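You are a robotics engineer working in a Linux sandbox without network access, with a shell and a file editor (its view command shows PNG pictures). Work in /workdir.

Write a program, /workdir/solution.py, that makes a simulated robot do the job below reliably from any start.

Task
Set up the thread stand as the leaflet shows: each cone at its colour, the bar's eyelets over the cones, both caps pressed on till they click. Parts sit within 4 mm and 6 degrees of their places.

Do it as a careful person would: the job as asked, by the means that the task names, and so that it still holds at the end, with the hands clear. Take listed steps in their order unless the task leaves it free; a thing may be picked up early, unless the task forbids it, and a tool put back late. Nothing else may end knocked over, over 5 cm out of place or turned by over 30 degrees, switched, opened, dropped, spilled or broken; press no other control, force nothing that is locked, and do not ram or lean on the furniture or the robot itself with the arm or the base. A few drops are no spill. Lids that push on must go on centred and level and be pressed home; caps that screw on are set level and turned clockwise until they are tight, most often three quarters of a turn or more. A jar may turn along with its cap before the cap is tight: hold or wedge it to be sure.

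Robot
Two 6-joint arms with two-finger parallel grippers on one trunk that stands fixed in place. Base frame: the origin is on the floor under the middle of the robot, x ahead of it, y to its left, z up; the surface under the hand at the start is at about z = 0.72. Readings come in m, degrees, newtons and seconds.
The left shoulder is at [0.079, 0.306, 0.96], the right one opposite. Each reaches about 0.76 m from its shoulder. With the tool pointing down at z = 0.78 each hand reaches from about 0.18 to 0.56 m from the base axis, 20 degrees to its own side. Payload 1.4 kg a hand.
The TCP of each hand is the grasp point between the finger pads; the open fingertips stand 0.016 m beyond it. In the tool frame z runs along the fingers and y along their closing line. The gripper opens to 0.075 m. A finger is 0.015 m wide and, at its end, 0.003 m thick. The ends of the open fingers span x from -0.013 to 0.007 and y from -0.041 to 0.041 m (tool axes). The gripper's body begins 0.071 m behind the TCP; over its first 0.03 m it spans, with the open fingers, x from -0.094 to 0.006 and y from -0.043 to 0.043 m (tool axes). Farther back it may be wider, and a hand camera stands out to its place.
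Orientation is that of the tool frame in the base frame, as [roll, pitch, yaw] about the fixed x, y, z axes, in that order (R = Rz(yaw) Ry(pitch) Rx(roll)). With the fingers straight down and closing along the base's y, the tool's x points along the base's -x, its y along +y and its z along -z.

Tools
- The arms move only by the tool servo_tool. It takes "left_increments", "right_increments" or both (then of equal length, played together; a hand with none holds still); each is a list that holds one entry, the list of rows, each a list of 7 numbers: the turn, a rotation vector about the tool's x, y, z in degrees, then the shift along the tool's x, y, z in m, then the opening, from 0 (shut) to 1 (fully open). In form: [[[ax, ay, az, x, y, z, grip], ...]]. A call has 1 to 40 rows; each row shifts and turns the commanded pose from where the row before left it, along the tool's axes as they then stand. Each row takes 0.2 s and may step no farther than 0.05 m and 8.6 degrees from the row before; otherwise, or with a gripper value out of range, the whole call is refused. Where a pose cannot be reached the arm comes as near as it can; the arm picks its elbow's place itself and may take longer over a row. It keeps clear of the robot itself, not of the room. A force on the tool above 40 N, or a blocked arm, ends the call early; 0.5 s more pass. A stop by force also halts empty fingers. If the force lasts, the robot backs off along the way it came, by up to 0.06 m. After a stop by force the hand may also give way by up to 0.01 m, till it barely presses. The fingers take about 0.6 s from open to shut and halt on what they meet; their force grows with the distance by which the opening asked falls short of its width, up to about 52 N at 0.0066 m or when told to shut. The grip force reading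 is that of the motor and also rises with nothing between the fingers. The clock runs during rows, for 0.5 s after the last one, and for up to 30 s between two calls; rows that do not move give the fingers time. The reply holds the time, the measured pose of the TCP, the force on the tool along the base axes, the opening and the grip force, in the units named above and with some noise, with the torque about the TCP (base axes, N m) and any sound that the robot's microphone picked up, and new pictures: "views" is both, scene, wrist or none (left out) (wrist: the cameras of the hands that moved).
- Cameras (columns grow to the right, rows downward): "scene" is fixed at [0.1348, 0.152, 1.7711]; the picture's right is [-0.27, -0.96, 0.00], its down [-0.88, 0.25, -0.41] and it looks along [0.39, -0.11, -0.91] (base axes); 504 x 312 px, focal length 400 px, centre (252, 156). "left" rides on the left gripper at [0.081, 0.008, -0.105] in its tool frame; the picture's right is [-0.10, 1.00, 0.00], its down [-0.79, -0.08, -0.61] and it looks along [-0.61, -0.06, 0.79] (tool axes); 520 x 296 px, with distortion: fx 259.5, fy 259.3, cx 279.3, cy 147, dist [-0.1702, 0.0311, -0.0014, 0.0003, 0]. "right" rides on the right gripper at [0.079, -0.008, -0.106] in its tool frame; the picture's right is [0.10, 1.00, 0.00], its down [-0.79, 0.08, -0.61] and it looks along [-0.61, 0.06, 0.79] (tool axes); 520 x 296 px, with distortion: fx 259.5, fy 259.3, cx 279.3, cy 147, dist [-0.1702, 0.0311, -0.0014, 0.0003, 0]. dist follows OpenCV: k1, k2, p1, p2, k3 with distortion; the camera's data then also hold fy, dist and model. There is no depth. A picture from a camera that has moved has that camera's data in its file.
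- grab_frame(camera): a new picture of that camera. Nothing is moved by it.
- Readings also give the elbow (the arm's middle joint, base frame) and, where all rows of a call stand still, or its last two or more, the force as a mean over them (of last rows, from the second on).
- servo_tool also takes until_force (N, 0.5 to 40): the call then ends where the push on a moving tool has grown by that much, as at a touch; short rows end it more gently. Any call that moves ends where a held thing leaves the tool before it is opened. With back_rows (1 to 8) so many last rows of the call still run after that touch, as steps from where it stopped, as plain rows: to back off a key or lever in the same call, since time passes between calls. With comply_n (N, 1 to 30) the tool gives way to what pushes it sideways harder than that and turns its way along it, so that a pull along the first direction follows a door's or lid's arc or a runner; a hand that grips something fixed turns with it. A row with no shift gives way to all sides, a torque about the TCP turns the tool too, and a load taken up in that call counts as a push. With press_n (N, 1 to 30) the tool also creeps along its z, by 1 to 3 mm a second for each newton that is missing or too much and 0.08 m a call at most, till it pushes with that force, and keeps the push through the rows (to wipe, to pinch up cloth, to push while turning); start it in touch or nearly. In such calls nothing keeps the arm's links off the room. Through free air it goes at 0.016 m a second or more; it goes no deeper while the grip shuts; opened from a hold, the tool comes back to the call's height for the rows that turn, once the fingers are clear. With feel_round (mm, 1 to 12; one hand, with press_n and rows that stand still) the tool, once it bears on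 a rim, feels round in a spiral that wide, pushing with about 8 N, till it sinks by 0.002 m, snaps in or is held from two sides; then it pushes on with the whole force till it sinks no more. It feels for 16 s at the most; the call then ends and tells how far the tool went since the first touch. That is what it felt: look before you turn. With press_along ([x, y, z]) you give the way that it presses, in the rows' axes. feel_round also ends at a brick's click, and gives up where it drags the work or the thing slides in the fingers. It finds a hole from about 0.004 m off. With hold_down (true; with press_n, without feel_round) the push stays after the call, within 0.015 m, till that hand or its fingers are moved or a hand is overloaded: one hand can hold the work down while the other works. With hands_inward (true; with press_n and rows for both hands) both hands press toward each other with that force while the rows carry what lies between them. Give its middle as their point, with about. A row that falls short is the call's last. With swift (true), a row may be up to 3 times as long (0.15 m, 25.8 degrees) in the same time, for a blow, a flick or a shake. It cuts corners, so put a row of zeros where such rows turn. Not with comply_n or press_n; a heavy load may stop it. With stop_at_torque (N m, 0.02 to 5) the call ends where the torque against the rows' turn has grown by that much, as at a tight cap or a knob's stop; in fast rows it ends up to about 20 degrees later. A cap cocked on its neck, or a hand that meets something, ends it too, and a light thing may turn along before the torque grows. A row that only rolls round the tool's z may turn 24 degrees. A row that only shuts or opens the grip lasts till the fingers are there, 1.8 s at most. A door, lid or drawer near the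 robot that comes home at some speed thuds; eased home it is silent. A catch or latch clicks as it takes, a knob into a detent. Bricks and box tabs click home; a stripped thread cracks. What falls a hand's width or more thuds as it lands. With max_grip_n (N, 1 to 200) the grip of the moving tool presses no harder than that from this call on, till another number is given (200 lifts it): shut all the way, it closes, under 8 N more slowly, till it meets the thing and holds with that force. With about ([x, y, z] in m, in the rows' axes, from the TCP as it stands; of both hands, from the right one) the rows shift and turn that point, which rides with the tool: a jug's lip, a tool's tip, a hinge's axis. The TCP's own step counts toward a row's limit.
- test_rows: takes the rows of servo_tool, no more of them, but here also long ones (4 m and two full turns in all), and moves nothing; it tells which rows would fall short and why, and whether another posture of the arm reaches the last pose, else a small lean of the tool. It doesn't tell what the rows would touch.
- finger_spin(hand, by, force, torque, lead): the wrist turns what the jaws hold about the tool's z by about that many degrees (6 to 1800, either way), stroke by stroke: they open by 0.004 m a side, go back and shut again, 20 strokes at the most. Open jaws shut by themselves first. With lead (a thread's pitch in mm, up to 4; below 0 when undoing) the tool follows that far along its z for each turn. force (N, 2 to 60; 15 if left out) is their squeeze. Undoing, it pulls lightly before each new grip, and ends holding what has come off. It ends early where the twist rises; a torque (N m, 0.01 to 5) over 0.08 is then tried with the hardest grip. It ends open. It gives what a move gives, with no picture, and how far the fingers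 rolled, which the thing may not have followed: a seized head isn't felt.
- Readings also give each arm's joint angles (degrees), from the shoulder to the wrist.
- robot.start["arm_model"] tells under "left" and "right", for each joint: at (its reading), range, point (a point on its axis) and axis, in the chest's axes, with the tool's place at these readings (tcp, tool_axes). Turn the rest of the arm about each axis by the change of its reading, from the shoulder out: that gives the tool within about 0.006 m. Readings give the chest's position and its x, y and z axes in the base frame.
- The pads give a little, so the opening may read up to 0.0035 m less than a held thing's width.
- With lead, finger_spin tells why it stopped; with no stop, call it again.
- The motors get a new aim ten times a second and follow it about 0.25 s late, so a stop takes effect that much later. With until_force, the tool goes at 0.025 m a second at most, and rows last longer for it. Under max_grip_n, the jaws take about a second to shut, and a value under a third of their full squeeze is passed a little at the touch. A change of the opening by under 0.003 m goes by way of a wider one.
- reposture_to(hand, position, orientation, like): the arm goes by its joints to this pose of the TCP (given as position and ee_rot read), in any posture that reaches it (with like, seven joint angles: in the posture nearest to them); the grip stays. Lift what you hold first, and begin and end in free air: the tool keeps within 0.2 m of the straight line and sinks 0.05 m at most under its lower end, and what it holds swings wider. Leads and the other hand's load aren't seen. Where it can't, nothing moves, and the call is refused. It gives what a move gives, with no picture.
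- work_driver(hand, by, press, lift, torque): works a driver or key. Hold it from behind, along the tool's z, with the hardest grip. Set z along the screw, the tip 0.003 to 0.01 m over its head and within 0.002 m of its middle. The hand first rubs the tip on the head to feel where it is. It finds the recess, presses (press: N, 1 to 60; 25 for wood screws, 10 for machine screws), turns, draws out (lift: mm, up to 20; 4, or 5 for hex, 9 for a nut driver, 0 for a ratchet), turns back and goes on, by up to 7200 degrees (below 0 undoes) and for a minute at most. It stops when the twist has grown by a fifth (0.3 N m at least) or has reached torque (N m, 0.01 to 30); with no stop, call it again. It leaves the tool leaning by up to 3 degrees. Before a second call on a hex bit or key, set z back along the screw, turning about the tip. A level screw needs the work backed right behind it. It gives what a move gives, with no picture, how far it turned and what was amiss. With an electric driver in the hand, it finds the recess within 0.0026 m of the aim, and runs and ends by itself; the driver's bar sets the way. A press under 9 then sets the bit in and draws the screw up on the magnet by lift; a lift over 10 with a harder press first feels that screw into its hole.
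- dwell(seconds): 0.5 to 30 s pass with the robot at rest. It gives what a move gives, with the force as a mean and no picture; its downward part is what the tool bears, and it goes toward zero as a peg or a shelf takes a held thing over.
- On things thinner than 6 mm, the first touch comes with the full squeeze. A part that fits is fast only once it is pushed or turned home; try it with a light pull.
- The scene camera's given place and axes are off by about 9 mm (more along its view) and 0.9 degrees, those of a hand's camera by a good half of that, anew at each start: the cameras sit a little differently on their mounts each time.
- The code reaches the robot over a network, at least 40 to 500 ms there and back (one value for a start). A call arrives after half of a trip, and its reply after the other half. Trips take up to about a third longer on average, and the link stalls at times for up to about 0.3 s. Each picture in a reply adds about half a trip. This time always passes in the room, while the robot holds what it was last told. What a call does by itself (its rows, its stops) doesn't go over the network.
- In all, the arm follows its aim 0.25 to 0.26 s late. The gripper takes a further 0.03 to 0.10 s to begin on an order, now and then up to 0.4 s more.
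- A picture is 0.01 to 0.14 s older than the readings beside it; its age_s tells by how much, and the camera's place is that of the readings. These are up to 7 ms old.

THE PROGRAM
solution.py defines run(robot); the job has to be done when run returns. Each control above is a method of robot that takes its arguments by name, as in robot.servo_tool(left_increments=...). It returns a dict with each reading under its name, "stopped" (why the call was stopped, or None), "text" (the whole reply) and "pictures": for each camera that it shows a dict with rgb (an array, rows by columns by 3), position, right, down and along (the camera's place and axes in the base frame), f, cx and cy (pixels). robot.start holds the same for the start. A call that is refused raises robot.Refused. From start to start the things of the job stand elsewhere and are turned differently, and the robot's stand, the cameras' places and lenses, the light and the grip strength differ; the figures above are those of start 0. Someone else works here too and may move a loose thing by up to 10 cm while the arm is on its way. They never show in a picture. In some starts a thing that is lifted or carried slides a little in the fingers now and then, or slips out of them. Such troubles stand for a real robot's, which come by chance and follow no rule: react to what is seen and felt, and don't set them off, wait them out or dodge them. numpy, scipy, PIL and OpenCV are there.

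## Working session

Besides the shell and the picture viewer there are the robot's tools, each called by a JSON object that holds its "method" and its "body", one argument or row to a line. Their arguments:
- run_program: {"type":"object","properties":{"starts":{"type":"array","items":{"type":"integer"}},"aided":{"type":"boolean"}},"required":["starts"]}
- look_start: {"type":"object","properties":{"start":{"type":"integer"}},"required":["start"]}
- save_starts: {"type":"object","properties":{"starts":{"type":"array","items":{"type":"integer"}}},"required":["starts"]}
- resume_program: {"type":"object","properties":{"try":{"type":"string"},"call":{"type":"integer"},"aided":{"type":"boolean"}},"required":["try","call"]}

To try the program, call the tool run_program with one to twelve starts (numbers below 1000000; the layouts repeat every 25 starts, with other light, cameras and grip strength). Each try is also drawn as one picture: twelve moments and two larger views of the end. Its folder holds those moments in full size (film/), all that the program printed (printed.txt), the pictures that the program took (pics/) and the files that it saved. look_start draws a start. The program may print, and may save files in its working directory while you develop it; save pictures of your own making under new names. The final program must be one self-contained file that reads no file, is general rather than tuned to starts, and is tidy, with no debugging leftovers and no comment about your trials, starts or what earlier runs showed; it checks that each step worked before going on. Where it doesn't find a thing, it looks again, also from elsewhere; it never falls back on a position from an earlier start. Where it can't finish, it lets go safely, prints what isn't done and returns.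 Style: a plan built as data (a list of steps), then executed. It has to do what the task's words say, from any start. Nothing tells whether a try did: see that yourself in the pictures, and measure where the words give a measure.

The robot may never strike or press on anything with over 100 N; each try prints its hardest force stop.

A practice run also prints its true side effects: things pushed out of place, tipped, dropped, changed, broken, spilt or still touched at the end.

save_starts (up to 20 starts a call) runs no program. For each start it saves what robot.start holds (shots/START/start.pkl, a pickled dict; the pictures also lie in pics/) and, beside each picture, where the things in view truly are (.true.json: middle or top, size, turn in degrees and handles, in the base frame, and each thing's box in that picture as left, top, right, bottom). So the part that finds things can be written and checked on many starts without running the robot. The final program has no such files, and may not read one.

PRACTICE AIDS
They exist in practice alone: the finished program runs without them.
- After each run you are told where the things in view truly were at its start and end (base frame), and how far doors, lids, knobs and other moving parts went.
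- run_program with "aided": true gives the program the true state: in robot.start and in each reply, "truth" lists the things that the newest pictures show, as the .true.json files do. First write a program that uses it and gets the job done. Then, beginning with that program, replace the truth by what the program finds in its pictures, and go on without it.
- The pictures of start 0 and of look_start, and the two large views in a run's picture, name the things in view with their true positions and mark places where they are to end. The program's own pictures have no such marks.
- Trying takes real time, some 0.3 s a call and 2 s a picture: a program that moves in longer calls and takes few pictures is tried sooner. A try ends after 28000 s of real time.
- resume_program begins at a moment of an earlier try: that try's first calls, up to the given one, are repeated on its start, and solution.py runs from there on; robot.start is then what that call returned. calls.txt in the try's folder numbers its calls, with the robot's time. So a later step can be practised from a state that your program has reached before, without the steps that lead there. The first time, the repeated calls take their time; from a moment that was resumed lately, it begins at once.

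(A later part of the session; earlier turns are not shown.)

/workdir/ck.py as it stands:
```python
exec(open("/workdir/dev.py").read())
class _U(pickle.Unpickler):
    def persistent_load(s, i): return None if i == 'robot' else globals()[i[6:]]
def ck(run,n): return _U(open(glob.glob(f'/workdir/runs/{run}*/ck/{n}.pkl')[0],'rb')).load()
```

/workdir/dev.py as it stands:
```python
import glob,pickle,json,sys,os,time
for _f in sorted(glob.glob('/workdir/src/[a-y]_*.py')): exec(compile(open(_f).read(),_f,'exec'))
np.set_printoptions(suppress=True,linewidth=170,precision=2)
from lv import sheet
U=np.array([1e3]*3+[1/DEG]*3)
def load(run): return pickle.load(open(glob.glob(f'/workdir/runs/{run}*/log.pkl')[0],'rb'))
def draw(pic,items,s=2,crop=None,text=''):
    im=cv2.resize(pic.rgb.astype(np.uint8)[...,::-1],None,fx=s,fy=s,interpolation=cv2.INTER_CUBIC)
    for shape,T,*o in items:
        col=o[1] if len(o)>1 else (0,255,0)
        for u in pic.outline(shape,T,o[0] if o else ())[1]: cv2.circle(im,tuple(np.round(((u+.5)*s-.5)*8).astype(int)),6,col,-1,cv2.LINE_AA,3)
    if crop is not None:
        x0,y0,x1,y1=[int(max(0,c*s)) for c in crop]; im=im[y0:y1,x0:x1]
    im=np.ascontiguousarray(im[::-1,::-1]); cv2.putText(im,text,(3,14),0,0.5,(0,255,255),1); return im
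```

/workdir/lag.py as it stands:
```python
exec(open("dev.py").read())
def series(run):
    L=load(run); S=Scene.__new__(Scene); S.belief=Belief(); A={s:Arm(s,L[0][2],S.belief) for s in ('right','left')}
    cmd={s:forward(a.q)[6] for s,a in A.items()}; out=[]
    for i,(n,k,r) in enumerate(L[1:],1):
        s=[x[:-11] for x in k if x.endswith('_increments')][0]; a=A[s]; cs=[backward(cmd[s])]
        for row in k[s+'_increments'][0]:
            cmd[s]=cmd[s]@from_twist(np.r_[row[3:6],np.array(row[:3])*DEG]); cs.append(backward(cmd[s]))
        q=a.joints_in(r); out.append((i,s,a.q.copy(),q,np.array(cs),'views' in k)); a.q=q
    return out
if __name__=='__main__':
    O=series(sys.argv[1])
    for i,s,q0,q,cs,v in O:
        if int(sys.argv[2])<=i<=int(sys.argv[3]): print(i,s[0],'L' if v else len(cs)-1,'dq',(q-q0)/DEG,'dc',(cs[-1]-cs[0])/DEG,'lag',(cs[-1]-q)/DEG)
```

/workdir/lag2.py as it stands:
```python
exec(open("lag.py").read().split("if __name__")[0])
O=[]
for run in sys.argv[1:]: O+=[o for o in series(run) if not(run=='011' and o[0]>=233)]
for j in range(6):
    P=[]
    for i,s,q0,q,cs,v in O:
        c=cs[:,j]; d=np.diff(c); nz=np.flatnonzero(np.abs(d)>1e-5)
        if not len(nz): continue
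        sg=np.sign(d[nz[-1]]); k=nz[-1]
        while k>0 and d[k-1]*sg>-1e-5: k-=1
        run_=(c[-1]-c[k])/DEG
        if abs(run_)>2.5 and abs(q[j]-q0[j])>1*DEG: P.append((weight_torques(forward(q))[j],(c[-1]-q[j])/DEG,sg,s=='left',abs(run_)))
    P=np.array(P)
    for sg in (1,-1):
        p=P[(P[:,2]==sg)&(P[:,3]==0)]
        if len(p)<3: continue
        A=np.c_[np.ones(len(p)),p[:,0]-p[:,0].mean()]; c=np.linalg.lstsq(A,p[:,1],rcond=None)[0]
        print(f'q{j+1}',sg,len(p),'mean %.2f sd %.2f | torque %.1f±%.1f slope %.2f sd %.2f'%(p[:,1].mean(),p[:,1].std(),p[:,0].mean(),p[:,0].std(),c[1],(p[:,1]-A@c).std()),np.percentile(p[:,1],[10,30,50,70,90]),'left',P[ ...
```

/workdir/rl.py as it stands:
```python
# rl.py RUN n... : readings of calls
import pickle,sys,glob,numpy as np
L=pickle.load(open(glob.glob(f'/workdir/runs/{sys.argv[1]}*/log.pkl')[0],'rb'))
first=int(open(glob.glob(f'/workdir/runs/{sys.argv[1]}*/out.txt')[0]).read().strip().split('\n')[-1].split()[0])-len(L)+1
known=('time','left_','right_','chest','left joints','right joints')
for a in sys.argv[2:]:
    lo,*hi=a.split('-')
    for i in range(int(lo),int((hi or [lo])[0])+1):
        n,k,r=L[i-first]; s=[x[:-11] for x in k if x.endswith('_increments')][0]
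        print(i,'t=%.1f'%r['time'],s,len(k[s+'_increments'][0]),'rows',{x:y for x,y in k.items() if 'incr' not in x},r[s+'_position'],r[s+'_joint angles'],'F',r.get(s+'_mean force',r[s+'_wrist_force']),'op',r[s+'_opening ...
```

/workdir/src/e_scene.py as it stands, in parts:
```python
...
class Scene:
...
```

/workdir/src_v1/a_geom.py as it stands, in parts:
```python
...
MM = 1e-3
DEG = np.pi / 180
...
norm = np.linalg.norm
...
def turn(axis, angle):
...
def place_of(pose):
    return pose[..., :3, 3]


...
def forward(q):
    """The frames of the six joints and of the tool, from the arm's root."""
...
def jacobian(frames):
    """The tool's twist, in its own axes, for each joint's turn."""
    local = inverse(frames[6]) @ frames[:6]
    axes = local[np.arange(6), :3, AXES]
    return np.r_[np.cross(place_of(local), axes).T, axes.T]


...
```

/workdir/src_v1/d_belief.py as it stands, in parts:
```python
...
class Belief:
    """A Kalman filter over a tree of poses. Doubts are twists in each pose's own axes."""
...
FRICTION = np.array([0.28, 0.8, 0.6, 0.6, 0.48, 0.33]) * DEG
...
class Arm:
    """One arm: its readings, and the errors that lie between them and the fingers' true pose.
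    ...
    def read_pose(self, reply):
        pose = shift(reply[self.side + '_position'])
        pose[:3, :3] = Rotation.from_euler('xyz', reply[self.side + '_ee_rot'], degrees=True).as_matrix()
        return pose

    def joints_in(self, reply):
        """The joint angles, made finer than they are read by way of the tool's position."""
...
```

```bash
cd /workdir
grep CHECK runs/014_start26/out.txt | head -20 | tr '\n' ';'; python rl.py 014_start29 171-174 | cut -c1-330; python - <<'E'
import pickle,collections
L=pickle.load(open('/workdir/runs/014_start26/log.pkl','rb'))
t=0;rows=0;ex=[]
for i,(n,k,r) in enumerate(L[1:],1):
    m=len(k.get('left_increments',k.get('right_increments'))[0]); rows+=m; ex.append((round(r['time']-t-m*.2-.5,1),i,m)); t=r['time']
print(rows*.2,len(L)*.5,sum(e[0] for e in ex)); print(ex[:60])
E
```

```text
10 CHECKPOINT t=73 real=113;15 CHECKPOINT t=92 real=139;20 CHECKPOINT t=106 real=159;26 CHECKPOINT t=130 real=189;31 CHECKPOINT t=144 real=208;36 CHECKPOINT t=164 real=235;43 CHECKPOINT t=184 real=268;49 CHECKPOINT t=205 real=291;54 CHECKPOINT t=218 real=312;62 CHECKPOINT t=248 real=347;67 CHECKPOINT t=261 real=368;73 CHECKPOINT t=283 real=397;78 CHECKPOINT t=296 real=417;85 CHECKPOINT t=323 real=450;90 CHECKPOINT t=336 real=472;98 CHECKPOINT t=366 real=509;103 CHECKPOINT t=380 real=534;109 CHECKPOINT t=403 real=563;114 CHECKPOINT t=416 real=584;119 CHECKPOINT t=436 real=611;171 t=577.0 right 12 rows {'views': 'none'} [0.3898, -0.0389, 0.7407] [43.4, 37.8, 0.0, 120.0, -8.5, 110.5, 31.2] F [-2.3, -2.2, 2.4] op 0.0226 0.0 []
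172 t=578.3 right 2 rows {'max_grip_n': 200, 'views': 'none'} [0.3904, -0.0381, 0.741] [43.3, 37.9, 0.0, 119.8, -8.5, 110.2, 31.1] F [-3.8, -2.51, 2.63] op 0.0017 55.1 []
173 t=580.8 right 9 rows {'views': 'none'} [0.3904, -0.0405, 0.7693] [43.0, 32.7, 0.0, 119.6, -3.0, 109.9, 30.9] F [0.2, 0.6, -3.4] op 0.0017 54.8 []
174 t=583.5 right 21 rows {'views': 'wrist'} [0.4113, -0.0331, 0.847] [41.8, 24.8, 0.0, 110.1, 13.3, 109.7, 30.7] F [2.1, 2.5, -0.8] op 0.0 42.6 ['stopped in row 10 (right hand): the held thing left the tool; the commanded pose is now the measured one']
461.0 110.5 178.4
[(0.5, 1, 13), (7.2, 2, 8), (3.9, 3, 14), (4.8, 4, 10), (8.5, 5, 10), (9.5, 6, 12), (8.1, 7, 16), (1.0, 8, 10), (1.2, 9, 9), (1.1, 10, 9), (1.5, 11, 13), (0.7, 12, 12), (1.4, 13, 2), (0.4, 14, 9), (0.5, 15, 24), (0.9, 16, 7), (0.4, 17, 10), (0.8, 18, 13), (0.6, 19, 2), (0.3, 20, 9), (1.4, 21, 28), (0.6, 22, 12), (0.4, 23, 12), (1.2, 24, 2), (0.4, 25, 8), (0.4, 26, 24), (0.8, 27, 7), (0.4, 28, 8), (0.7, 29, 13), (1.0, 30, 2), (0.3, 31, 9), (1.2, 32, 26), (0.6, 33, 12), (1.2, 34, 2), (0.3, 35, 9), (0.5, 36, 23), (0.8, 37, 7), (0.4, 38, 12), (0.4, 39, 11), (0.3, 40, 7), (0.7, 41, 14), (0.6, 42, 2), (0.4, 43, 9), (1.1, 44, 18), (0.6, 45, 12), (0.4, 46, 12), (1.2, 47, 2), (0.4, 48, 8), (0.4, 49, 16), (0.8, 50, 6), (0.4, 51, 9), (0.7, 52, 13), (0.6, 53, 2), (0.4, 54, 9), (1.3, 55, 18), (0.6, 56, 12), (0.4, 57, 11), (0.4, 58, 11), (0.4, 59, 11), (1.8, 60, 2)]
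```

View /workdir/runs/014_start29/film.png

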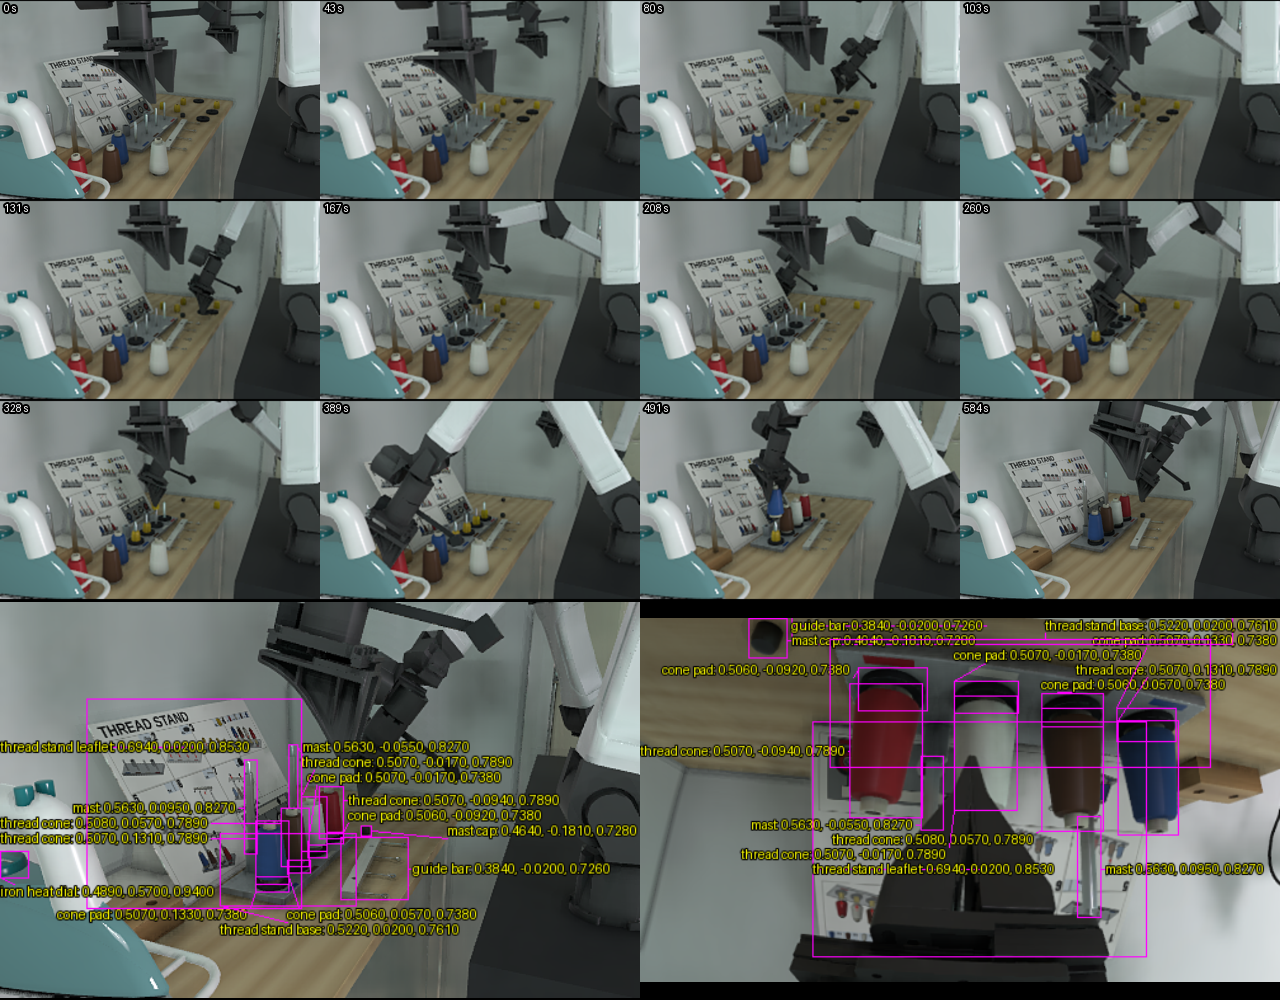

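```bash
cd /workdir && python lag.py 014_start26 189 193; python lag.py 014_start26 177 181;  python lag.py 014_start26 162 165; python rl.py 014_start26 189 190 | cut -c1-200; cat > t17.py <<'E'
exec(open("ck.py").read())
for r,n in (('014_start26',189),('014_start29',168)):
  J=ck(r,n)
  for a in J.scene.arms: print(a.side,a.lead/DEG)
E
python t17.py; python lag2.py 014_start29
```

```text
189 r L dq [ 57.16  12.62 -70.19  57.39  -0.98   1.02] dc [ 57.69  13.55 -68.39  56.29  -0.41   1.3 ] lag [ 0.37 -0.39  1.83 -0.8   0.35  0.3 ]
190 r L dq [ 0.15 -0.98  6.51 -4.99  1.06 -0.65] dc [ 0.05 -2.41  6.23 -5.38  1.05 -1.24] lag [ 0.27 -1.82  1.55 -1.19  0.34 -0.29]
191 r L dq [-0.67 -0.37  1.44 -1.8  -0.7   0.29] dc [-1.04 -0.7   2.33 -2.49 -1.31  0.86] lag [-0.1  -2.15  2.44 -1.89 -0.27  0.29]
192 r L dq [ 0.44 -0.25  0.96 -0.99  0.38 -0.29] dc [ 1.03  0.23 -0.08 -0.28  1.49 -0.84] lag [ 0.49 -1.68  1.4  -1.18  0.83 -0.27]
193 r L dq [ 0.11  0.07  0.4  -0.41  0.22  0.05] dc [ 0.08  2.14  0.45 -0.37  0.18  0.26] lag [ 0.46  0.39  1.45 -1.14  0.79 -0.05]
177 r L dq [-0.57 -4.95 -0.28  5.79 -0.09 -0.19] dc [-0.96 -7.12 -0.79  7.21 -0.85 -1.03] lag [-0.03 -1.6  -0.08 -0.14 -0.4  -0.26]
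178 r L dq [-15.71   9.58 -66.6   69.63  -7.81 -20.09] dc [-15.79  11.28 -66.14  69.29  -8.1  -20.03] lag [-0.11  0.1   0.37 -0.48 -0.7  -0.2 ]
179 r L dq [ 0.61 -0.07  2.3  -3.03  0.4   0.37] dc [ 0.99 -2.13  4.74 -4.99  1.24  1.4 ] lag [ 0.27 -1.96  2.82 -2.44  0.14  0.82]
180 r L dq [-0.55 -0.67  3.24 -2.09 -0.52  0.61] dc [-0.75 -0.99  1.89 -0.87 -1.16  0.14] lag [ 0.06 -2.27  1.47 -1.22 -0.5   0.36]
181 r L dq [ 0.67 -0.06  1.77 -2.18  0.74 -0.4 ] dc [ 0.76  0.05  2.48 -2.84  1.17 -1.01] lag [ 0.15 -2.16  2.17 -1.87 -0.07 -0.25]
162 l L dq [-35.07  17.21 -31.33  13.52   0.6   -0.79] dc [-35.48  18.79 -30.82  13.38   0.35  -1.11] lag [-0.31  0.32 -0.51  0.06  0.17 -0.16]
163 l L dq [ 0.6   0.46  2.33 -3.14 -0.42  0.48] dc [ 1.02  0.32  3.44 -4.34 -1.04  1.05] lag [ 0.11  0.18  0.59 -1.13 -0.45  0.41]
164 l L dq [-0.74 -0.    0.3  -0.06 -0.48 -0.5 ] dc [-1.13 -0.15  0.1   0.07 -0.28 -1.18] lag [-0.28  0.04  0.39 -1.01 -0.24 -0.27]
165 l L dq [ 0.26 -0.05 -0.61  0.69  0.22  0.1 ] dc [ 0.37  0.02 -0.43  0.41  0.67  0.34] lag [-0.17  0.1   0.57 -1.29  0.21 -0.03]
189 t=666.9 right 29 rows {'views': 'wrist'} [0.5104, 0.0466, 0.9612] [37.1, 47.9, 0.0, 45.6, 50.9, 87.9, -1.4] F [-1.92, -2.36, -0.71] op 0.0188 59.0 []
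190 t=669.6 right 7 rows {'views': 'none'} [0.5102, 0.0438, 0.9394] [37.2, 46.9, 0.0, 52.1, 45.9, 89.0, -2.0] F [3.0, 1.9, 0.7] op 0.0188 58.6 []
right [[-0.34 -1.18  0.18 -1.35 -0.47 -0.36]
 [ 0.34  0.31  1.27  0.2   0.45  0.35]]
left [[-0.3  -0.7  -0.58 -0.65 -0.49 -0.35]
 [ 0.22  0.73  0.43  0.56  0.52  0.35]]
right [[-0.38 -0.81 -0.31 -0.62 -0.47 -0.39]
 [ 0.19  0.7   0.44  0.39  0.47  0.3 ]]
left [[-0.25 -0.78 -0.53 -1.06 -0.51 -0.39]
 [ 0.2   0.86  0.6   0.54  0.5   0.33]]
q1 1 8 mean 0.15 sd 0.09 | torque 0.0±0.0 slope 0.00 sd 0.09 [0.08 0.1  0.14 0.16 0.23] left [0.17 0.01 0.01 0.14 0.29 0.09]
q1 -1 10 mean -1.07 sd 2.06 | torque 0.0±0.0 slope 0.00 sd 2.06 [-1.24 -0.49 -0.43 -0.33 -0.21] left [-0.35 -0.32 -0.2  -0.31 -0.28 -0.2  -0.1  -0.29]
q2 1 34 mean 1.38 sd 3.21 | torque 9.4±2.2 slope -0.17 sd 3.19 [0.61 0.71 0.8  0.91 1.26] left [1.05 0.62 0.72 0.64 0.88 0.68 0.81 0.44 0.93 0.93 0.97 0.93 0.41 0.64 0.94 0.81 0.69 0.67 0.9  0.95 0.83 0.78]
q2 -1 25 mean -1.14 sd 0.34 | torque 8.4±2.5 slope -0.13 sd 0.12 [-1.45 -1.33 -1.21 -1.06 -0.7 ] left [-0.72 -0.7  -0.77 -1.27 -1.75 -1.14 -1.11 -1.05 -1.25 -1.29 -1.31 -1.47 -1.18 -1.3  -1.27 -0.86]
q3 1 34 mean 0.63 sd 0.35 | torque 4.6±0.5 slope 0.02 sd 0.35 [0.21 0.49 0.65 0.75 0.93] left [-0.08  0.28  0.58  0.81  1.16  0.61  0.98  0.44 -0.04  0.13  0.19 -0.11  0.71  0.34  0.85  0.76  1.01  0.63  1.24  0.67  0.71  0.7 ]
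q3 -1 18 mean -3.59 sd 13.28 | torque 4.5±0.6 slope 0.14 sd 13.28 [-0.83 -0.62 -0.55 -0.32  0.01] left [-1.07 -0.52 -1.13 -0.42 -0.88 -0.63  0.05 -0.51 -0.26 -0.92 -0.38 -1.11 -0.83]
q4 1 30 mean 1.68 sd 6.91 | torque 0.6±0.3 slope 1.82 sd 6.90 [-0.12  0.29  0.38  0.68  0.84] left [ 0.89  0.46  0.61  0.26  0.41  0.35  0.45  0.41  0.55 -0.09  0.66  0.55  0.49  0.36  0.56  0.34  0.54 -0.14  0.73  0.56]
q4 -1 45 mean -0.84 sd 0.40 | torque 0.6±0.2 slope 0.11 sd 0.40 [-1.25 -1.01 -0.85 -0.7  -0.34] left [-0.26 -0.58 -1.16 -0.98 -0.32 -1.86 -1.48 -1.52 -0.9  -1.23 -0.58 -0.85 -0.63 -0.82 -0.47 -0.71 -1.27 -0.75 -1.35 -1.54 -1.6  -1.56 -1.36 -1.13 -1.4  -1.45 -2.28 -2.48
 -0.97 -0.87 -2.11 -1.09 -1.27]
q5 1 4 mean 0.29 sd 0.09 | torque -0.0±0.0 slope -0.89 sd 0.09 [0.19 0.21 0.28 0.36 0.39] left [0.59 0.27]
q6 1 5 mean 0.32 sd 0.21 | torque 0.0±0.0 slope -309.17 sd 0.04 [0.09 0.15 0.35 0.38 0.56] left [0.37 0.31]
q6 -1 5 mean -0.41 sd 0.12 | torque 0.0±0.0 slope -85.91 sd 0.09 [-0.54 -0.47 -0.44 -0.33 -0.26] left [-0.49 -0.32 -0.47 -0.5 ]
```

```bash
cd /workdir && cat > lag3.py <<'E'
exec(open("lag.py").read().split("if __name__")[0])
for run in sys.argv[1:]:
    L=load(run); S=Scene.__new__(Scene); S.belief=Belief(); A={s:Arm(s,L[0][2],S.belief) for s in ('right','left')}
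    a=A['right']; res=[]
    for n,k,r in L:
        q=np.radians(r['right_joint angles'])[[0,1,3,4,5,6]]+np.radians([0,0,-13.77,13.79,-90,0]); T=a.root@forward(q)[6]; d=place_of(a.read_pose(r))-place_of(T); e=place_of(T)-place_of(a.root)
        res.append((q[2]/DEG,d[:2]@e[:2]/norm(e[:2])/MM,d[2]/MM,*((a.joints_in(r)-q)[1:4]/DEG)))
    res=np.array(res)
    for lo,hi in ((20,45),(45,60),(60,80),(80,100),(100,130)):
        m=(res[:,0]>lo)&(res[:,0]<hi)
        if m.any(): print(run,lo,m.sum(),res[m,1:].mean(0))
    O=[o for o in series(run) if o[1]=='right']; rows=[]
    for i,s,q0,q,cs,v in O:
        d=np.sign(cs[-1]-cs[max(0,len(cs)-6)]); lag=cs[-1]-q-d*FRICTION
        if len(cs)>12 and np.abs(lag).max()<4*DEG:
            F=forward(q); w=jacobian(F)@lag; p=(turn(Z,-q[0])@F[6])[:3,:3]; rows.append((i,q[2]/DEG,*(lag[1:4]/DEG),*(p@w[:3]/MM),*(p@w[3:]/DEG)))
    rows=np.array(rows)
    for ch in np.array_split(rows,7): print('  ',ch.mean(0))
E
python lag3.py 014_start26 011
```

```text
014_start26 20 34 [ 0.15  0.15 -0.   -0.02 -0.01]
014_start26 45 35 [ 0.22  0.16 -0.   -0.02 -0.01]
014_start26 60 17 [ 0.16  0.07  0.   -0.02 -0.01]
014_start26 80 106 [ 0.17  0.1   0.01 -0.02 -0.01]
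014_start26 100 29 [ 0.09  0.1  -0.01 -0.01 -0.  ]
   [11.57 77.19 -0.12  0.04 -0.14  0.61  0.15  0.62  0.09 -0.22  0.1 ]
   [27.5  83.83 -0.37  0.58 -0.42 -0.56  1.09  0.15  0.08 -0.21 -0.02]
   [41.67 91.46 -0.36  0.48 -0.41 -0.19  0.59  0.2   0.41 -0.29  0.13]
   [57.   78.76 -0.41  0.53 -0.35 -0.81  0.73  0.97  0.11 -0.23 -0.01]
   [77.   69.08 -0.62  1.07 -0.69 -1.82  0.11  0.48  0.06 -0.24  0.06]
   [95.67 79.4  -0.25  0.58 -0.43 -1.02  0.38 -0.52  0.11 -0.1  -0.06]
   [181.17  80.04  -0.56   1.06  -0.91  -1.13  -0.26   0.68  -0.05  -0.35  -0.15]
011 20 91 [-0.08  0.04 -0.01  0.01  0.  ]
011 45 17 [-0.12  0.   -0.01  0.02  0.  ]
011 60 39 [-0.05  0.04 -0.01  0.01 -0.  ]
011 80 58 [-0.02  0.03 -0.01  0.01 -0.  ]
011 100 37 [-0.1  -0.02 -0.    0.01 -0.  ]
   [16.25 63.15 -0.26  0.03 -0.2   1.16  0.03  2.11  0.   -0.42  0.08]
   [62.75 53.43  0.13  0.29 -0.53  0.51 -0.63 -2.26  0.07 -0.11 -0.08]
   [95.   56.81  0.13  0.07 -0.38  0.97 -1.05 -1.2  -0.05 -0.17  0.2 ]
   [136.25  66.22  -0.02   0.78  -0.99  -0.55  -0.37  -2.49  -0.33  -0.23   0.17]
   [167.67  59.33  -0.29   0.18  -0.59   2.54   0.49   2.32  -0.05  -0.7    0.2 ]
   [194.    70.5   -0.12   0.28  -0.46   0.74   0.92  -0.04   0.22  -0.3    0.21]
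   [216.67  75.4   -0.02   0.32  -0.23  -1.03  -0.18  -1.1   -0.42   0.07   0.  ]
```

```bash
cd /workdir; ls; wc -l src/*.py; cat build.py
```

```text
__pycache__
ba0.pkl
ba0.py
build.py
cal1.py
cal2.py
cal3.py
ck.py
dev.py
fing.pkl
fing.py
fr.py
harness.py
kin.py
lag.py
lag2.py
lag3.py
leaf0.py
lv.py
ov.py
pics
rl.py
runs
shfit.py
shots
solution.py
src
src_v1
start0
sub.py
t1.py
t10.py
t11.py
t12.py
t13.py
t14.py
t15.py
t16.py
t17.py
t2.py
t3.py
t4.py
t5.py
t6.py
t7.py
t8.py
t9.py
tab.py
up.py
v
vis.py
  156 src/a_geom.py
  308 src/b_shapes.py
  160 src/c_see.py
  215 src/d_belief.py
  279 src/e_scene.py
  189 src/f_move.py
  147 src/g_plan.py
  361 src/h_job.py
 1815 total
# build.py [final] | [RUN CALL] [extra.py]
import glob,sys
s=''.join(open(f).read() for f in sorted(glob.glob('/workdir/src/[a-y]_*.py')))
a=sys.argv[1:]; extra=''.join(open(x).read() for x in a if x.endswith('.py')); a=[x for x in a if not x.endswith('.py')]
if a!=['final']: s+=open('/workdir/harness.py').read()+'RESUME=%r\n'%((a[0],int(a[1])) if a else None,)+extra
open('/workdir/solution.py','w').write(s); compile(s,'s','exec')
```

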